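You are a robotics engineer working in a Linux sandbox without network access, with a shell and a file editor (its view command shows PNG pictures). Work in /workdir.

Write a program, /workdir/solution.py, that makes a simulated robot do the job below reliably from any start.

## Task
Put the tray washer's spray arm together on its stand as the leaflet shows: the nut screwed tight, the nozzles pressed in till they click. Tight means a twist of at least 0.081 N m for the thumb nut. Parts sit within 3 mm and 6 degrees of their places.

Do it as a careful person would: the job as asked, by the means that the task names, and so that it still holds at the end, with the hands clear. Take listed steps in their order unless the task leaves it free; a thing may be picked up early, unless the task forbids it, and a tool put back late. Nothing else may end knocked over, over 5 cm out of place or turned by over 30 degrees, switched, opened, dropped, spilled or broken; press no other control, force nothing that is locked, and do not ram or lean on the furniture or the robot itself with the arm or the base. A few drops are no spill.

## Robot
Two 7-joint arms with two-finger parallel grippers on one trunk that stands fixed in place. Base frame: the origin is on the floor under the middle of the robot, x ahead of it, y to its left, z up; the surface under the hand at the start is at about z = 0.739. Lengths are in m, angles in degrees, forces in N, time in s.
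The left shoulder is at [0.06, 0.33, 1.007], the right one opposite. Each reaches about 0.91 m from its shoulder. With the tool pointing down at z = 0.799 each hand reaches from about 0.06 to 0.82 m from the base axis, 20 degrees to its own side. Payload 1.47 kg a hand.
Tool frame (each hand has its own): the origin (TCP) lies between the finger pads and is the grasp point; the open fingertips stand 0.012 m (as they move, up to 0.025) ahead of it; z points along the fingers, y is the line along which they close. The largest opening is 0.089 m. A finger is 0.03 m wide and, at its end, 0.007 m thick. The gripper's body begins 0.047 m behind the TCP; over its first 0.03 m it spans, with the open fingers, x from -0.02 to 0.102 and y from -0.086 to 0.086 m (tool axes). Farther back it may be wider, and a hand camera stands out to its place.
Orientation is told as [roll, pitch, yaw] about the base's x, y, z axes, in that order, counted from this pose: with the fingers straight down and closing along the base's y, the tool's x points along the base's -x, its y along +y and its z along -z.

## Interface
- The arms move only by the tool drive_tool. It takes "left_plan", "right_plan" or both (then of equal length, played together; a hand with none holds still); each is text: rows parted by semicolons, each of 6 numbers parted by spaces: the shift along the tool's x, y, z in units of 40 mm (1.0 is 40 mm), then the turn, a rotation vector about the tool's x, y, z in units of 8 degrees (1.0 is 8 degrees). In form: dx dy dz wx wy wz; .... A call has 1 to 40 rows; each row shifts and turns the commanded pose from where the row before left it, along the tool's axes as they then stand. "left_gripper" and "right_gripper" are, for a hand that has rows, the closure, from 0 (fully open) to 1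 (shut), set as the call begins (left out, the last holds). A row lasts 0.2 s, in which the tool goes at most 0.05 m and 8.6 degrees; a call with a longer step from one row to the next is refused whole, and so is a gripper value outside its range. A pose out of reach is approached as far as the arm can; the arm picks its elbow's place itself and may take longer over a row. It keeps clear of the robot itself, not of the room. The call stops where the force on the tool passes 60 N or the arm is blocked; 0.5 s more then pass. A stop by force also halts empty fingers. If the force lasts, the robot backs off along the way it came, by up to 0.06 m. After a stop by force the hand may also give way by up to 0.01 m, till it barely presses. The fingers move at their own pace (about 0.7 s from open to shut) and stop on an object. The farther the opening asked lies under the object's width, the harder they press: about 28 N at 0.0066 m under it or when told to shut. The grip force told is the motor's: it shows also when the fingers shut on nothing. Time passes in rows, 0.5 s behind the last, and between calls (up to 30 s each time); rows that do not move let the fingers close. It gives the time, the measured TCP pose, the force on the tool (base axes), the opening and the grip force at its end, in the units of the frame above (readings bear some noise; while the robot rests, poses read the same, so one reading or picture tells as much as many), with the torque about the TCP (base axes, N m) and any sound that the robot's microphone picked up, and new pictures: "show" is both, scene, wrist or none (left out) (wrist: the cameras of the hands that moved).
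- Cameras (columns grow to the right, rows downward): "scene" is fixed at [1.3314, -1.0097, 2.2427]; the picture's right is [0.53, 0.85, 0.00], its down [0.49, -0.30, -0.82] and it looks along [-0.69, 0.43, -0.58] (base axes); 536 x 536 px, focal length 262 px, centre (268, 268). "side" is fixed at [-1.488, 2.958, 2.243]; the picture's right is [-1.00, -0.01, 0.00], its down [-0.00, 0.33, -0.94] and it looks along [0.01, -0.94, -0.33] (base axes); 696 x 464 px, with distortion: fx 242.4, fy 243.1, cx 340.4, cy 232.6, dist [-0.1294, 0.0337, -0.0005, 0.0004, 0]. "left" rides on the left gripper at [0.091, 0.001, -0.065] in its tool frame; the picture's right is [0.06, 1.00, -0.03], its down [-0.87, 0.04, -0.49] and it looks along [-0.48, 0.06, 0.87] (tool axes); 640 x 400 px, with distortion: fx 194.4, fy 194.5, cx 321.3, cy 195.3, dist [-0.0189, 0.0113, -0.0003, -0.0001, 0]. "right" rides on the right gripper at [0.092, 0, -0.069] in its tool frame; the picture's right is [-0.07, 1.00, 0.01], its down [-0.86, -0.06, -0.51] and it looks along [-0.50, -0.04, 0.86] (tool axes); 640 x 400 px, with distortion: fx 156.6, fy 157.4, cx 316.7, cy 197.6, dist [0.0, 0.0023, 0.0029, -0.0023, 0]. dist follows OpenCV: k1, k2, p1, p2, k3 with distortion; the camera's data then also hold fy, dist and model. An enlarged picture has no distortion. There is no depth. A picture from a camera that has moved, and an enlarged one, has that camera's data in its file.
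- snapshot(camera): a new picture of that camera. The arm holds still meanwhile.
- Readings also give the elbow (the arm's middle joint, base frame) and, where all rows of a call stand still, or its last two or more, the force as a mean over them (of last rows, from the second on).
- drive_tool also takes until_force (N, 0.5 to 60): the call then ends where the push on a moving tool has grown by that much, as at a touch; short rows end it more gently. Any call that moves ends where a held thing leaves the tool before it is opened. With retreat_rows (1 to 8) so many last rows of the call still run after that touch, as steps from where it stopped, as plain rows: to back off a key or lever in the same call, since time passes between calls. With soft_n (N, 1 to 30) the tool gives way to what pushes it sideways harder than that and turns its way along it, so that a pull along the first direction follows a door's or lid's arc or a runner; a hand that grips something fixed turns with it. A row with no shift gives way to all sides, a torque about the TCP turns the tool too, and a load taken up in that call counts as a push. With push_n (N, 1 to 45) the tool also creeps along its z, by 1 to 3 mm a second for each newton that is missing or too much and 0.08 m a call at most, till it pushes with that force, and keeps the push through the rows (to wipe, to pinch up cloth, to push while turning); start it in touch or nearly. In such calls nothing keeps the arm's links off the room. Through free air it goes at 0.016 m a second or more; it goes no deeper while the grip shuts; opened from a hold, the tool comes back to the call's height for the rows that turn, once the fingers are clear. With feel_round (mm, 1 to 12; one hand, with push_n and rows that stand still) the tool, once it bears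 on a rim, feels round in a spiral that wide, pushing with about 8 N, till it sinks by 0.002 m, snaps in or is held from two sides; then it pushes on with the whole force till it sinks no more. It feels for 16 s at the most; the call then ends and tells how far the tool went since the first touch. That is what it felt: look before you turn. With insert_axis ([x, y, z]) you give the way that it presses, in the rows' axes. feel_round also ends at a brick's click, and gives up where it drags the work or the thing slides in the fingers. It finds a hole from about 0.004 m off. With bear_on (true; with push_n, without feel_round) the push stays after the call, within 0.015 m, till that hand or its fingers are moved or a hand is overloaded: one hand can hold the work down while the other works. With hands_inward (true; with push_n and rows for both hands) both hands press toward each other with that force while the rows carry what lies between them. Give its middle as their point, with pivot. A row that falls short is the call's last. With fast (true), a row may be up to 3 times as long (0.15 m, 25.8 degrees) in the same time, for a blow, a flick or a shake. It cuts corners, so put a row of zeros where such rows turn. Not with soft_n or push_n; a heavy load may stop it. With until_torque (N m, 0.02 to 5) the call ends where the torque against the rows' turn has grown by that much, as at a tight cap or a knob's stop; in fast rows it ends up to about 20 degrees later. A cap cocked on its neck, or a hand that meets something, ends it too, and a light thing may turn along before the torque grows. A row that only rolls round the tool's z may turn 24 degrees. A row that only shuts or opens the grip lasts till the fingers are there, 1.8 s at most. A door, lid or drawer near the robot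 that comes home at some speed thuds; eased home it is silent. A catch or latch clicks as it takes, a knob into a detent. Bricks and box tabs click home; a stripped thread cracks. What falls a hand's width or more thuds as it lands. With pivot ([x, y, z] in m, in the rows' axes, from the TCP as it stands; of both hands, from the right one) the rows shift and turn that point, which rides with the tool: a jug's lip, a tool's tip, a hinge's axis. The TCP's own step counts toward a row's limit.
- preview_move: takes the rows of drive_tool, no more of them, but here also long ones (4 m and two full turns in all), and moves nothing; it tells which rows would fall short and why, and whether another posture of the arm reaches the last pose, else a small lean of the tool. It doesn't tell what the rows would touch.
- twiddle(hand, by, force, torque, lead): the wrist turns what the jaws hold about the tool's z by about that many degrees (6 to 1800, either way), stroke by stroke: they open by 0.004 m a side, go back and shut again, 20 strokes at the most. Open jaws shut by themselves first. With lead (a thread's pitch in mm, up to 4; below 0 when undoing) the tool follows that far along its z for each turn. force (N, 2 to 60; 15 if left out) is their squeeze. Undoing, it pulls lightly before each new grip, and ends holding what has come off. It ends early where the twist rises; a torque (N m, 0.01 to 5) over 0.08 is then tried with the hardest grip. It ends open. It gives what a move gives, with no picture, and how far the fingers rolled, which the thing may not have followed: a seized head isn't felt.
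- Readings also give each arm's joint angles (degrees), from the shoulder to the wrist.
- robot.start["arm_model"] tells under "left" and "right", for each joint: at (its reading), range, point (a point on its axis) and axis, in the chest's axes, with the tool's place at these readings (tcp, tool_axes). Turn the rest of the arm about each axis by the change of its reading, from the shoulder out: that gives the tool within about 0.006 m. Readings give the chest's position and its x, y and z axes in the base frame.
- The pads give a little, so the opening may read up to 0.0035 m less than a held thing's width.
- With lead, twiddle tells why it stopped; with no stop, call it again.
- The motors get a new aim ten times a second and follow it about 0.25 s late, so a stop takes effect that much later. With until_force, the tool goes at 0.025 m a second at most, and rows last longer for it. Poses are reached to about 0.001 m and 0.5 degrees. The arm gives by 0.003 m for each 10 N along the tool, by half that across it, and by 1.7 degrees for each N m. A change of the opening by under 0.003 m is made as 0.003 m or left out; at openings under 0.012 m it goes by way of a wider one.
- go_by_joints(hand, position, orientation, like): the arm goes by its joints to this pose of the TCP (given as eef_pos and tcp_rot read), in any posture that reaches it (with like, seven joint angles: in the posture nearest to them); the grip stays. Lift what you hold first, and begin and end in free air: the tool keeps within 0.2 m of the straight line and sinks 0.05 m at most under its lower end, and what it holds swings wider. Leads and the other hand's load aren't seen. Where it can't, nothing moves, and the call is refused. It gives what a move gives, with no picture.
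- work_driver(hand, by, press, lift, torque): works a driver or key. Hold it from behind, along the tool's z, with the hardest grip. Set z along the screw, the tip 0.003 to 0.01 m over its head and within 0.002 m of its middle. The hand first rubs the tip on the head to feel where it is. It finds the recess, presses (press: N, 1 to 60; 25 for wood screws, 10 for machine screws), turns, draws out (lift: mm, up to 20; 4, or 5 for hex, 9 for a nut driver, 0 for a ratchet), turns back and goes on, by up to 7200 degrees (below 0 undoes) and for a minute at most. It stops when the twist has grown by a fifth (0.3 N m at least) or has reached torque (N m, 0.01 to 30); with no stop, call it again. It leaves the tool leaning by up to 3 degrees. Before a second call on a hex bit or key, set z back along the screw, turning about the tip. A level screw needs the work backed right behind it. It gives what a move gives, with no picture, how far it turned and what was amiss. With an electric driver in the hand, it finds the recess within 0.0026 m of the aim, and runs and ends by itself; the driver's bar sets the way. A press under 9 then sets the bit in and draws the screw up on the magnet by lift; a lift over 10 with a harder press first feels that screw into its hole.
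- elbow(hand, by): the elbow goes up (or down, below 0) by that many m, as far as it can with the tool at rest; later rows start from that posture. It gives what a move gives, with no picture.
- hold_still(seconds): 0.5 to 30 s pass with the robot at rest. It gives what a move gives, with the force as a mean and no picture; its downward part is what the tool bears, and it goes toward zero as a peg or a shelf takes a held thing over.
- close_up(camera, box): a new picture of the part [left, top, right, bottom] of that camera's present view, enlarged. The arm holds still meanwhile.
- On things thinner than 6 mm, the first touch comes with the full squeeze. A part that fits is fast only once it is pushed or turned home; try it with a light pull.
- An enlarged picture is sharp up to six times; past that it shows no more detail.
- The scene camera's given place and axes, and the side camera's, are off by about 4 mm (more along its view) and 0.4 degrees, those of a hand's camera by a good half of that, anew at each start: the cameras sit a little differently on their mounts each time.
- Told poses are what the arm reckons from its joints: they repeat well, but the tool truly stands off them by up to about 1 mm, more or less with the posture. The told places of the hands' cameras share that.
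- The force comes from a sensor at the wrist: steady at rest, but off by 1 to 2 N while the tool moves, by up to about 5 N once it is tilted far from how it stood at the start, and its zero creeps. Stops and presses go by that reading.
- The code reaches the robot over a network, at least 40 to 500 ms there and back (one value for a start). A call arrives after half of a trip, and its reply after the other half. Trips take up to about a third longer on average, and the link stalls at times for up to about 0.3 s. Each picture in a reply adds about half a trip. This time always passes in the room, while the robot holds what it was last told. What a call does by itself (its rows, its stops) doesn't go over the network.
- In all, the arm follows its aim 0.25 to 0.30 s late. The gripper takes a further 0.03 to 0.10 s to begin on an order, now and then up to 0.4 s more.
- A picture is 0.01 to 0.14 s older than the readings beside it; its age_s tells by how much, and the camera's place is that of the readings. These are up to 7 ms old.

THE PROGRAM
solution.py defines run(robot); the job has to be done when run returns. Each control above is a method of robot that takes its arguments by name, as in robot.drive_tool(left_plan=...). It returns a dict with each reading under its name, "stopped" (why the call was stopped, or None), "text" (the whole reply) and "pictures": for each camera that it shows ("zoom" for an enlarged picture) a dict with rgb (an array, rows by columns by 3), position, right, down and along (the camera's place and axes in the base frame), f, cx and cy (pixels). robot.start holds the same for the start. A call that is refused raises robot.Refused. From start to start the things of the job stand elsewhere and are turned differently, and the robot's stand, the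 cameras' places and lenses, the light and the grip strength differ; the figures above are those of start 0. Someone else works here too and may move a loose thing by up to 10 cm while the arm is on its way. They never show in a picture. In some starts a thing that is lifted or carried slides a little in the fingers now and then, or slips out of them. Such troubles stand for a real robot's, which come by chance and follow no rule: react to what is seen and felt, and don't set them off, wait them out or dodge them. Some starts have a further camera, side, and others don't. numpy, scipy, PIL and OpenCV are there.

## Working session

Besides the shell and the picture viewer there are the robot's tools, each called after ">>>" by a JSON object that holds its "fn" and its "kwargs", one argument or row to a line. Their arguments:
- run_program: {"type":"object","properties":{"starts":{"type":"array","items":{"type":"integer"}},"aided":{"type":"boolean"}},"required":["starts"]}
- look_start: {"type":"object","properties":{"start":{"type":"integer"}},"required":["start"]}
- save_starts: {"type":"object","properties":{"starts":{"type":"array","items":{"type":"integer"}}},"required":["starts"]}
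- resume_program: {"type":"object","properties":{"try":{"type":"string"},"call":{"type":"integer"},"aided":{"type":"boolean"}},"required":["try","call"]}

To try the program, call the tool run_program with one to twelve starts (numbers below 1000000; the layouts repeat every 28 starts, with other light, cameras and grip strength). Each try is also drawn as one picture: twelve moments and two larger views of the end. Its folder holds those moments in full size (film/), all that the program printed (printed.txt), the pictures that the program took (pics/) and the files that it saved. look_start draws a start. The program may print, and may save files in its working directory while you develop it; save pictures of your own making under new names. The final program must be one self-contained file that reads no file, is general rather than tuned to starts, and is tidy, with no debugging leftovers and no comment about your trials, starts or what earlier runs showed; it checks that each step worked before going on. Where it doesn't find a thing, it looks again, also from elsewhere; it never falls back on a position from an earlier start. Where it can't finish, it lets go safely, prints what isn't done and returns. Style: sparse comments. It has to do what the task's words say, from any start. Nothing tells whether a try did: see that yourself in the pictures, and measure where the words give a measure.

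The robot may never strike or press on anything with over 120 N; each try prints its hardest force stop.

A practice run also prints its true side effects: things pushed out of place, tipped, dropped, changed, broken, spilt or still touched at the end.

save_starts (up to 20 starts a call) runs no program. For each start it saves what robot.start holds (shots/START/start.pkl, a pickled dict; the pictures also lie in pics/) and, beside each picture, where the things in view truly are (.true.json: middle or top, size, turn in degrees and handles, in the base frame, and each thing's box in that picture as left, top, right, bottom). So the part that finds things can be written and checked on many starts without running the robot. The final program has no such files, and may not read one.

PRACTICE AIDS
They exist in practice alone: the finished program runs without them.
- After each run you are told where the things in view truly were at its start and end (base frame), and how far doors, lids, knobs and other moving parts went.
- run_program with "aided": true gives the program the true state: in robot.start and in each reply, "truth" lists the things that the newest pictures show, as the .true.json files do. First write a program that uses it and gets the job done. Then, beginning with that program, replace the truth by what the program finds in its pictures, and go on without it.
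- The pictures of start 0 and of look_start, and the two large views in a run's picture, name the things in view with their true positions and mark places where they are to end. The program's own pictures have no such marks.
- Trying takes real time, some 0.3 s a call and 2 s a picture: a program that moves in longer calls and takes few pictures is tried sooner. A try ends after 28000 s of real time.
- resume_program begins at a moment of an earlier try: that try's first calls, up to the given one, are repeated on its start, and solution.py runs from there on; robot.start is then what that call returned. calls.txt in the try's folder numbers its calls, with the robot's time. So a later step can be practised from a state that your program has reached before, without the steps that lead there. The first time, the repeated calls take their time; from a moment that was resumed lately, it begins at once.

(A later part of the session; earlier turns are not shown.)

```bash
cd /workdir && ls && cat build.sh && cat dev/plan2.py && wc src/*.py
```

```text
__pycache__
build.sh
dev
pics
runs
shots
solution.py
src
start0
summ.py
#!/bin/sh
cd /workdir && cat src/*.py "$@" > solution.py && python3 -m py_compile solution.py && wc -l solution.py
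exec(open('/workdir/dev/lib.py').read())
import os,multiprocessing as mp,types,io,contextlib,collections,traceback
cv2.setNumThreads(1)
if not os.path.exists('/workdir/dev/layouts.pkl'):
    ds={int(d.split('start')[1])%28:d for d in sorted(glob.glob('/workdir/runs/0[3-9]*')) if os.path.exists(d+'/shots.pkl') and 'read_leaflet' in open(d+'/log.txt').read(9000) and 'explore' in open(d+'/log.txt').read(200)}
    L={}
    for k,d in ds.items():
        J=rebuild(os.path.basename(d)); z=UP*(.739-J.table)
        L[k]=dict(stand=J.stand.foot+z,leaflet=J.leaflet.pose,clutter=J.clutter+z,loose=[(p.name,p.foot+z,bearing(p.axes[:,0])) for p in J.loose],scale=J.scale)
    pickle.dump(L,open('/workdir/dev/layouts.pkl','wb'))
L=pickle.load(open('/workdir/dev/layouts.pkl','rb')); START=pickle.load(open('/workdir/shots/0/start.pkl','rb'))
def layout(seed):
    r=np.random.default_rng(seed); keys=sorted(L)
    if seed<len(keys): l=L[keys[seed]]; s=l['scale']; return Part('stand',l['stand'],s),Leaflet(*l['leaflet'],.739),l['clutter'],[Part(n,f,s,turn(UP,y)) for n,f,y in l['loose']],s
    far=r.random()<.35; fam=[k for k in keys if (k in(0,1,3,16,27))==far]; s=r.uniform(.975,1.045); pick=lambda:L[r.choice(fam)]; jit=lambda:at_height(r.normal(0,.015,3),0)
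    while True:
        moved=r.integers(10); push=lambda i:heading(r.uniform(0,360))*r.uniform(.04,.1)*(i==moved)
        st=Part('stand',pick()['stand']+jit()+push(0),s); x,y,f,w=pick()['leaflet']; j=jit(); lf=Leaflet(x+j[0],y+j[1],f+r.normal(0,3),w,.739); cl=pick()['clutter']
        groups=[balls(at_height(st.foot,0),.085*s),balls(lf.solid(.011)[::3]*[1,1,0],.011),balls(np.vstack([cl*[1,1,0],[9,9,0]]),0)]; loose=[]
        for i,names in enumerate((['bar'],['yellow'],['black'],['green'],['red','blue'])):
            ps=[Part(n,f,s,turn(UP,y)) for n,f,y in pick()['loose'] if n in names]; c=np.mean([p.foot for p in ps],0); d=jit()+push(i+1); T=turn(UP,r.normal(0,8)); ps=[p.moved(d,T,c) for p in ps]; loose+=ps
            g=np.vstack([p.solid() for p in ps])*[1,1,0,1]; g[:,3]+=.015*(i==4); groups.append(g)
        if all((cdist(a[:,:3],b[:,:3])-a[:,3:]-b[:,3]).min()>.012 for a,b in itertools.combinations(groups,2)) and max(p.foot[0] for p in loose)<.9 and st.foot[0]<.77: return st,lf,cl,loose,s
class Fake:
    Refused=KeyboardInterrupt; start=START; span=0
    def put(s,h,p,R,q):
        return {f'{h}_eef_pos':p,f'{h}_tcp_rot':Rotation.from_matrix(R@TOOL_DOWN).as_euler('xyz',degrees=True),f'{h}_joint angles':np.degrees(q),'stopped':None}
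    def go_by_joints(s,hand,position,orientation,like): return {f'{hand}_eef_pos':position,f'{hand}_tcp_rot':orientation,f'{hand}_joint angles':like,'stopped':None}
    def drive_tool(s,**k):
        H=s.J.hands['right_plan' in k]; h=H.name; p,R=H.pose; q=H.joints
        for row in k[h+'_plan'].split(';'):
            v=np.array(row.split(),float); p=p+R@v[:3]*.04; R=R@rot(np.radians(v[3:]*8)); n=H.arm.solve(q,(p,R)); q=q if n is None else n
        if n is None: s.J.notes['stretch']+=1
        o=s.put(h,p,R,q)
        if h+'_gripper' in k: o[h+'_width']=max(s.span,(1-k[h+'_gripper'])*WIDEST)
        return o
fit_part=lambda v,p,*a,**k:(p,.6)
Hand.look=lambda s,p=None:types.SimpleNamespace(origin=s.camera().origin,pose=s.pose)
Leaflet.fitted=lambda s,*a:(s,1); Leaflet.read=staticmethod(lambda s:(['yellow','black'],['blue','red'],['red']+['blue']*4+['red']))
class Sim(Job):
    def unblocked(s,v,*a): return v
    def sight(s,h,p): return p
    def search(s,n,v): raise Missing("lost "+n)
    def examine(s,g): return g
    def stands_in(s,seat): return s.standing==len(s.mounted)
    def rise_over(s,h,seat): return 0
    def lower(s,h,z): h.shift(UP*(z-h.pose[0][2])); return True
    def stroke(s,h,nut,span,idle): span and h.swing(nut.foot,-span,7.5); return span
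    def press(s,h,hover,mouth,limit,c=0): s.rig.clicks+=limit>19; s.standing=len(s.mounted); h.shift(-UP*.012); return .012
    def close_on(s,h,p,pose): s.rig.robot.span=p.span(pose); super().close_on(h,p,pose); s.rig.robot.span=0; s.notes['lean']=max(s.notes['lean'],round(angle_between(-pose[1][:,2],UP)))
    def draw_in(s,n): s.slide=n; s.notes[type(n).__name__]+=1; super().draw_in(n)
    def put_down(s,h): s.notes['put']+=1; super().put_down(h)
    def plan_bar_turn(s,b,c): r=super().plan_bar_turn(b,c); s.notes['turn']+=bool(r); return r
    def plan_push(s,seat,k): r=super().plan_push(seat,k); s.notes['nohelp']+=abs(k)>140 and not r[2]; s.notes['slant']+=bool(r[1]) and r[1][1][2,2]>-.999; return r
    def back_off(s): s.notes['retry']+=1; super().back_off()
    def explore(s):
        for h in s.hands: pose=(np.array([.5,.23*h.side,1.15]),tool_axes(240*h.side,10)); s.rig.state.update(s.rig.robot.put(h.name,*pose,h.arm.elbow_up(pose)))
        s.measure_stand()
def make(seed):
    F=Fake(); J=F.J=Sim(F); J.notes=collections.Counter(); J.standing=0; J.r=np.random.default_rng(seed); J.stand,J.leaflet,J.clutter,J.loose,J.scale=layout(seed); return J
def one(seed):
    J=make(seed); o=io.StringIO()
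    try:
        with contextlib.redirect_stdout(o): J.assemble()
    except Exception: o.write(traceback.format_exc(-2)[-300:])
    far=lambda p:round(min(norm((p.foot-h.arm.shoulder)[:2]) for h in J.hands),2)
    return seed,o.getvalue().split('. Not')[0].strip(),{k:int(v) for k,v in J.notes.items() if v},J.stand.foot[:2].round(2),far(J.stand),len(J.mounted)
if __name__=='__main__':
    a=list(map(int,sys.argv[1:])); R=mp.Pool(os.cpu_count()).map(one,range(*a) if len(a)==2 else a,1)
    print('ok',sum('assembled' in r[1] for r in R),'of',len(R),{k:sum(k in r[2] for r in R) for k in('Nudge','Drag','turn','put','retry','nohelp','stretch','slant')})
    for r in R:
        if 'assembled' not in r[1]: print(*r)
   115    371   2985 src/a_geom.py
    60    372   2908 src/b_kin.py
   116    614   5345 src/c_view.py
    56    434   3303 src/d_fit.py
   164   1193   8426 src/e_parts.py
   121    749   6016 src/f_find.py
    93    676   5363 src/g_leaflet.py
   284   1540  13346 src/h_hand.py
   327   1861  16806 src/i_bench.py
   423   2371  20882 src/j_fetch.py
   363   1916  17591 src/k_job.py
  2122  12097 102971 total
```

```bash
cd /workdir && cat src/k_job.py
```

```text
# ---------------------------------------------------------------- the job

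TIGHT = 0.105
GRIPPED_PRESS, HARD_PRESS, HARDEST_PRESS = 19, 49, 59
BAR_SAG = 0.075


class Job(Fetcher):
    def spindle_seat(self, name):
        return Part(name, self.mounted[-1].top if self.mounted else self.stand.at([0, 0, COLLAR]), self.scale)

    def socket_seat(self, name, socket):
        bar = self.on_stand("bar")
        return Part(name, bar.at([socket, 0, HEIGHT["bar"] - STEM]), self.scale, bar.axes)

    def bar_seats(self):
        seats = [self.spindle_seat("bar").moved(rotation=turn(UP, yaw)) for yaw in range(0, 180, 10)]
        costs = [self.awkwardness(seat) for seat in seats]
        if min(costs) == np.inf:
            raise Trouble("there is no room for the bar on the stand")
        return [(cost - min(costs), seat) for cost, seat in zip(costs, seats) if cost < np.inf]

    def aim_at_socket(self, hand, seat):
        bar = self.on_stand("bar")
        along = (seat.foot - bar.foot) @ bar.axes
        view = self.unblocked(hand.look(seat.at(grid([-62, 62], [-30, 30], [STEM]))), hand, self.mounted[2:])
        turned, _ = fit_part([view], bar, level(0.001), [UP * 0.15])
        seen, quality = fit_part([view], turned, level(0.002), [UP * 0.015], about=seat.middle)
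        if quality < 0.25:
            raise Trouble("the bar is not seen on its stand")
        self.note_bar(turned)
        return Part(seat.name, seen.foot + seen.axes @ along, self.scale, turned.axes)

    def rise_over(self, hand, seat):
        """How far over this seat a picture shows its part; infinite if it is not there."""
        if seat.kind == "bar":
            seen = self.sight_bar(hand, seat)
            return seen.foot[2] - seat.foot[2] if seen else np.inf
        view = hand.look(seat.skin(18))
        seen, quality = fit_part([view], seat.moved(UP * 0.004), [UP * 0.008, view.pose[1][:, 1] * 0.002],
                                 above=STEM - 0.1 if seat.kind == "nozzle" else -1)
        return seen.foot[2] - seat.foot[2] if quality > 0.25 and coloured(view, seen) else np.inf

    # ---- stacking on the spindle

    def present(self, hand, seats, aim):
        """Brings the held part just over one of its seats; gives that seat and the pose at which it would be home."""
        self.check_grip(hand)
        _, choice = self.choose_setting(hand, hand.held, seats)
        if choice is None:
            self.put_down(hand)
            raise Trouble(f"the {seats[0][1]} has to be gripped anew")
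        seat, pose = choice
        self.bring(hand, self.over(seat, pose))
        seen = aim(hand, seat)
        self.check_grip(hand)
        home = set_pose(hand.held, seen.foot, tool_yaw(pose))
        if norm((home[0] - hand.pose[0])[:2]) > 0.008:
            hand.shift(at_height(home[0] - hand.pose[0], 0))
        hand.settle(raised(home, self.entry(seat) + 0.004))
        return seat, home

    def lower(self, hand, height):
        """Lowers the held part till it rests, giving way sideways or trying nearby; gives whether it got this low."""
        rest, (aim, R) = hand.force, hand.pose
        for aside in [np.zeros(3)] + [heading(angle) * 0.002 for angle in range(0, 360, 90)]:
            hand.settle((at_height(aim + aside, hand.pose[0][2]), R), 0.001)
            for _ in range(3):
                hand.shift(UP * min(height - 0.007 - hand.pose[0][2], -0.001), 0.003, until_force=6)
                if hand.pose[0][2] <= height:
                    return True
                for _ in range(3):
                    hand.shift(at_height(np.clip(0.3 * (hand.force - rest), -1, 1), -2) * MM)
                load = (hand.force - rest)[2]
                hand.shift(UP * max(0.0, load) * 0.6 * MM)
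                if load > 4 and hand.pose[0][2] > height:
                    break
            hand.shift(UP * 0.005)
        return False

    def thread(self, name, again):
        seats = self.bar_seats() if name == "bar" else [(0, self.spindle_seat(name))]
        seat = seats[0][1]
        slack = self.entry(seat) - 0.002 if seat.kind == "nut" else 0.0035

        def in_place(hand):
            return self.rise_over(hand, self.aim_at_spindle(hand, seat)) < slack + 0.003

        if not again or self.in_sight(name) or not in_place(self.go_and_look(self.stand.top)):
            hand = self.fetch(name, lambda: seats)
            seat, home = self.present(hand, seats, self.aim_at_spindle)
            if not self.lower(hand, home[0][2] + slack):
                raise Trouble(f"the {seat} does not go down the spindle")
            self.let_go(hand, self.entry(seat) + 0.035)
            if seat.kind == "nut" and not in_place(hand):
                raise Trouble("the nut is not seen on the spindle")
        self.mounted.append(self.centred(seat))
        if again and name == "bar":
            self.find_bar(self.last_goal[0])

    # ---- the nut

    def plan_strokes(self, nut):
        """The hand, lean, middle yaw and span of the longest easy stroke round the nut."""
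        def strain(option):
            hand, lean, middle, span = option
            poses = [grasp_pose(nut, middle + span * k / 6, lean) for k in (3, -3, 2, -2, 1, -1, 0)]
            return hand.strain(poses + [raised(poses[-1], HOVER)], obstacles, self.table, nut.width + PLAY)

        obstacles, options = self.obstacles(self.stand, *self.mounted), []
        for hand, lean, span, aside in itertools.product(self.hands, range(0, -41, -6), (220, 180, 130, 96, 72, 48),
                                                         (0, -30, 30)):
            yaw = bearing(nut.foot - hand.arm.shoulder) + 180 + aside
            pose = grasp_pose(nut, yaw, lean)
            options.append((400 / span - lean / 10 + hand.effort(pose) / 2 + self.misgiving(hand, pose),
                            (hand, lean, yaw, span)))
        _, choice = cheapest(options, strain)
        if choice is None:
            raise Trouble("no hand can turn the nut")
        return choice

    def stroke(self, hand, nut, span, idle):
        """Grips the nut, turns it clockwise till it binds and on in small steps; gives the twist that it bore."""
        hand.grip(0)
        if abs(hand.opening - nut.width) > 0.005:
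            hand.grip(nut.width + 0.01)
            raise Trouble("the fingers missed the nut")
        twists = [idle]
        if not span or hand.swing(nut.foot, -span, 7.5, until_torque=0.08)["stopped"]:
            for count in range(12):
                hand.swing(nut.foot, -2, 2)
                twists.append(hand.twist(nut.foot))
                last = np.array(twists[-3:]) - idle
                if last[-1] > 1.6 * TIGHT or last.min() > 1.2 * TIGHT or count > 2 and last.max() < 0.025:
                    break
        hand.grip(nut.width + 0.01)
        return max(twists) - hand.twist(nut.foot)

    def tighten(self, again):
        if again:
            self.find_bar()
        nut = self.on_stand("nut")
        hand, lean, middle, span = self.plan_strokes(nut)
        hand.grip(nut.width + 0.01)
        self.bring(hand, raised(grasp_pose(nut, middle, lean), HOVER))
        nut = self.aim_at_spindle(hand, nut)
        rise = self.rise_over(hand, nut)
        if rise == np.inf:
            raise Trouble("the nut is not seen on the spindle")
        for height in (0.03, 0):
            hand.settle(raised(grasp_pose(nut, middle, lean), height), 0.001)
        idle = hand.twist(nut.foot)
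        tight = rise < 0.003 and self.stroke(hand, nut, 0, idle) > TIGHT
        for _ in range(3600 // span):
            if not tight:
                hand.swing(nut.foot, span / 2 - wrap(tool_yaw(hand.pose) - middle), 18, fast=True)
                hand.settle(grasp_pose(nut, middle + span / 2, lean), 0.0015, tries=2)
                tight = self.stroke(hand, nut, span, idle) > TIGHT
        hand.swing(nut.foot, wrap(middle - tool_yaw(hand.pose)), 8)
        hand.shift(UP * HOVER)
        if not tight or self.rise_over(hand, self.aim_at_spindle(hand, self.on_stand("nut"))) > 0.003:
            raise Trouble("the nut is not screwed home")
        self.find_bar(hand)

    # ---- the nozzles

    def press(self, hand, hover, mouth, limit, cock=0.0):
        """Presses from this pose toward a socket's mouth till it clicks, then eases off; gives how far the tool sank.

        The bar sags and spins freely and the arm bends under load, so each short step steers the tool back.
        Fingertips also draw a nozzle's top, which stands off by cock, back over its stem.
        Harder pushes are brief, since the arm will not stay bent that far, and circle so that the stem does not jam.
        """
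        def push():
            return (hand.force - rest)[2]

        def step(down):
            p, goal = hand.pose[0], start
            if push() > 1.5:
                out = (p - start + cock) @ outward + np.clip(0.25 * (hand.force - rest) @ outward, -1.5, 1.5) * MM
                goal = start - cock + outward * (out if hand.held else np.clip(out, 0.0005, 0.003))
            goal = at_height(goal, p[2] - down)
            hand.drive(hand.rows([(goal, R)]))
            return np.r_[goal - hand.pose[0], rot_vector(R @ hand.pose[1].T)]

        def sunk():
            return start[2] - hand.pose[0][2] - BAR_SAG * norm(lever)

        def resists():
            return self.rig.clicks == clicks and sunk() < 0.0145

        (start, R), rest, clicks = hover, hand.force, self.rig.clicks
        lever = at_height(mouth - self.stand.foot, 0)
        outward, bend = unit(lever), np.zeros(6)
        while resists() and push() < GRIPPED_PRESS and norm(bend[:3]) < 0.022:
            bend = bend * (push() > 1.5 or norm(bend[:3]) > 0.002) + step(0.003)
        give = bend / max(push(), 10)
        for force in range(GRIPPED_PRESS, limit + 1, 5):
            if resists() and sunk() > 0.004:
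                hand.worry(give * np.clip(force - push(), 0, 0.045 / norm(give[:3])), 1 + (force > GRIPPED_PRESS))
        depth = sunk()
        for _ in range(20):
            if push() > 4:
                step(-0.004)
                depth = max(depth, sunk())
        hand.shift(UP * (0.001 + 0.4 * BAR_SAG * norm(lever)))
        return depth

    def stands_in(self, seat):
        """Whether a nozzle stands in this socket; one that lies there otherwise is noted as loose."""
        seen = self.examine(seat.moved(UP * 0.004))
        standing = seen and seen.upright and norm((seen.foot - seat.foot)[:2]) < 0.005 \
            and seen.foot[2] - seat.foot[2] < 0.0092
        if not standing:
            self.note_loose(seen)
        return standing

    def insert(self, name, socket):
        def seats():
            return [(0, self.socket_seat(name, socket))]

        hand = self.fetch(name, seats)
        seat, home = self.present(hand, seats(), self.aim_at_socket)
        clicks, gripped = self.rig.clicks, hand.held
        sunk = self.press(hand, raised(home, self.entry(seat) + 0.004), hand.holding().foot, GRIPPED_PRESS)
        if self.rig.clicks == clicks:
            self.check_grip(hand)
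            slid = home[1][2] @ (hand.held.foot - gripped.foot)
            if sunk - max(0.0, slid - 0.002) < 0.0062 or angle_between(hand.holding().axes[:, 2], UP) > 14:
                raise Trouble(f"the {seat} missed its socket")
        self.let_go(hand, 0.05)
        return hand

    def plan_touch(self, hand, point, directions, obstacles, leans=(0, -10, -20, -30, -40)):
        """The easiest (cost, pose) that has the shut fingertips at this point."""
        poses = [(lean, corner_pose(point, yaw, lean)) for yaw in directions for lean in leans]
        return cheapest([(hand.effort(pose) / 2 + 4 * bool(lean) - lean / 7 + self.misgiving(hand, pose), pose)
                         for lean, pose in poses],
                        lambda pose: hand.strain([pose, raised(pose, 0.04)], obstacles, self.table, 0))

    def plan_push(self, seat, socket):
        """The hand and pose that press a nozzle, and a pose over the bar's far half at which the other hand keeps
        the stand from tipping, if that is needed and can be done."""
        bar, plans = self.on_stand("bar"), []
        for hand in self.hands:
            cost, pose = self.plan_touch(hand, seat.top, yaws(seat), self.obstacles(self.stand, *self.mounted))
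            extra, stop = 0, None
            if pose and abs(socket) == SOCKETS[-1]:
                point = bar.at([-np.sign(socket) * np.mean(SOCKETS[-2:]), 0, HEIGHT["bar"] + 4])
                extra, stop = self.plan_touch(self.other(hand), point, yaws(bar) + 90,
                                              np.vstack([self.obstacles(self.stand, bar), hand.solid(pose)]))
            plans.append((cost + min(extra / 3, 6), (hand, pose, stop)))
        return min(plans, key=lambda plan: plan[0])[1]

    def push_home(self, name, socket):
        """Presses a nozzle that stands in its socket with the shut fingertips."""
        seat = self.socket_seat(name, socket)
        hand, pose, stop = self.plan_push(seat, socket)
        if pose is None:
            raise Trouble(f"no hand can press the {seat}")
        hand.grip(0.03)
        self.bring(hand, raised(pose, 0.04))
        seen = self.sight(hand, seat.moved(UP * 0.004))
        if not seen or norm((seen.foot - seat.foot)[:2]) > 0.009:
            raise Trouble(f"the {seat} does not stand in its socket")
        seen, _ = fit_part([self.look_closely(hand, seen)], seen, np.eye(3) * 0.001, level(0.2),
                           about=seen.at([0, 0, 18]), above=STEM - 0.1)
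        hand.grip(0)
        helper = self.other(hand)
        if stop:
            helper.grip(0)
            self.travel(helper, raised(stop, 0.04))
            helper.settle(raised(stop, 0.025), 0.001)
            helper.shift(stop[0] - helper.pose[0], 0.004, until_force=4)
        hover, stem = (pose[0] + at_height(seen.top - seat.top, 0.013), pose[1]), seen.at([0, 0, 3])
        hand.settle(hover, 0.0015)
        self.press(hand, hover, stem, HARDEST_PRESS if len(self.failed) > 1 else HARD_PRESS, seen.top - stem)
        for used in [hand, helper] if stop else [hand]:
            used.shift(UP * 0.04)
            used.grip(0.03)
        return hand

    def slant(self, socket, bar):
        """A cost for the bar pointing so that no hand can press straight down on this socket."""
        fixed, point = self.obstacles(self.stand, *self.mounted), bar.at([socket, 0, HEIGHT["bar"] + 20])
        if part_gap(bar, fixed) <= 0:
            return np.inf
        return 8 * all(self.plan_touch(hand, point, range(0, 360, 30), fixed, [0])[0] > 5 for hand in self.hands)

    def press_in(self, name, socket, again):
        clicks = self.rig.clicks
        if not again or self.find_bar().held or not self.stands_in(self.socket_seat(name, socket)):
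            hand = self.insert(name, socket)
        else:
            self.turn_bar(partial(self.slant, socket))
        if self.rig.clicks == clicks:
            hand = self.push_home(name, socket)
        if self.rig.clicks == clicks:
            raise Trouble(f"a {name} nozzle did not click")
        self.mounted.append(self.socket_seat(name, socket))
        self.find_bar(hand)

    def steps(self):
        rings, order, colours = self.read_leaflet()
        for name in (rings[0], "bar", rings[1], "green"):
            yield f"putting on the {self.lying_at(name, UP)}", partial(self.thread, name)
        yield "screwing the nut tight", self.tighten
        for name in order:
            for socket, colour in sorted(zip(SOCKETS, colours), key=lambda pair: abs(pair[0])):
                if colour == name:
                    yield f"pressing in a {name} nozzle", partial(self.press_in, name, socket)
        yield "trying the nut once more", self.tighten

    def back_off(self):
        """After a trouble, lifts the working hand clear and notes the pose that did not work out."""
        hand, pose = self.last_goal
        self.failed.append((hand, pose))
        if norm((pose[0] - hand.pose[0])[:2]) < 0.03 and hand.pose[0][2] < pose[0][2] - 0.005:
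            hand.shift(UP * (pose[0][2] - hand.pose[0][2]), 0.004, until_force=15)

    def persist(self, step):
        self.failed, self.berth = [], BERTH
        for attempt in itertools.count():
            try:
                if attempt:
                    self.back_off()
                if attempt in (2, 4, 6) and self.last_goal[0].held:
                    self.put_down(self.last_goal[0])
                return step(attempt > 0)
            except Trouble as trouble:
                if attempt == 7 or isinstance(trouble, Missing):
                    raise

    def withdraw(self):
        for hand in sorted(self.hands, key=lambda hand: not hand.held):
            with suppress(Trouble):
                if hand.held:
                    self.back_off()
                    self.put_down(hand)
            with suppress(Trouble):
                if hand.held:
                    hand.shift(-UP * 0.2, 0.005, until_force=4)
                    self.let_go(hand, 0.08)
                self.park(hand)

    def assemble(self):
        to_do = [("the whole assembly", None)]
        try:
            self.explore()
            to_do = list(self.steps())
            while to_do:
                self.persist(to_do[0][1])
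                to_do.pop(0)
            print("The spray arm is assembled.")
        except Exception as trouble:
            print(f"Stopped: {trouble}. Not done: {', '.join(what for what, _ in to_do)}.")
        self.withdraw()


def run(robot):
    Job(robot).assemble()
```

```bash
cd /workdir && sed -i 's/^    def sight(s,h,p): return p$/    def sight(s,h,p): return p\n    def look_closely(s,h,p): return h.look()/' dev/plan2.py && (timeout 570 python3 dev/plan2.py 0 60 | head -20 | cut -c1-400); ./build.sh dev/trace.py
```

```text
ok 60 of 60 {'Nudge': 31, 'Drag': 13, 'turn': 3, 'put': 0, 'retry': 0, 'nohelp': 0, 'stretch': 0, 'slant': 25}
2213 solution.py
```

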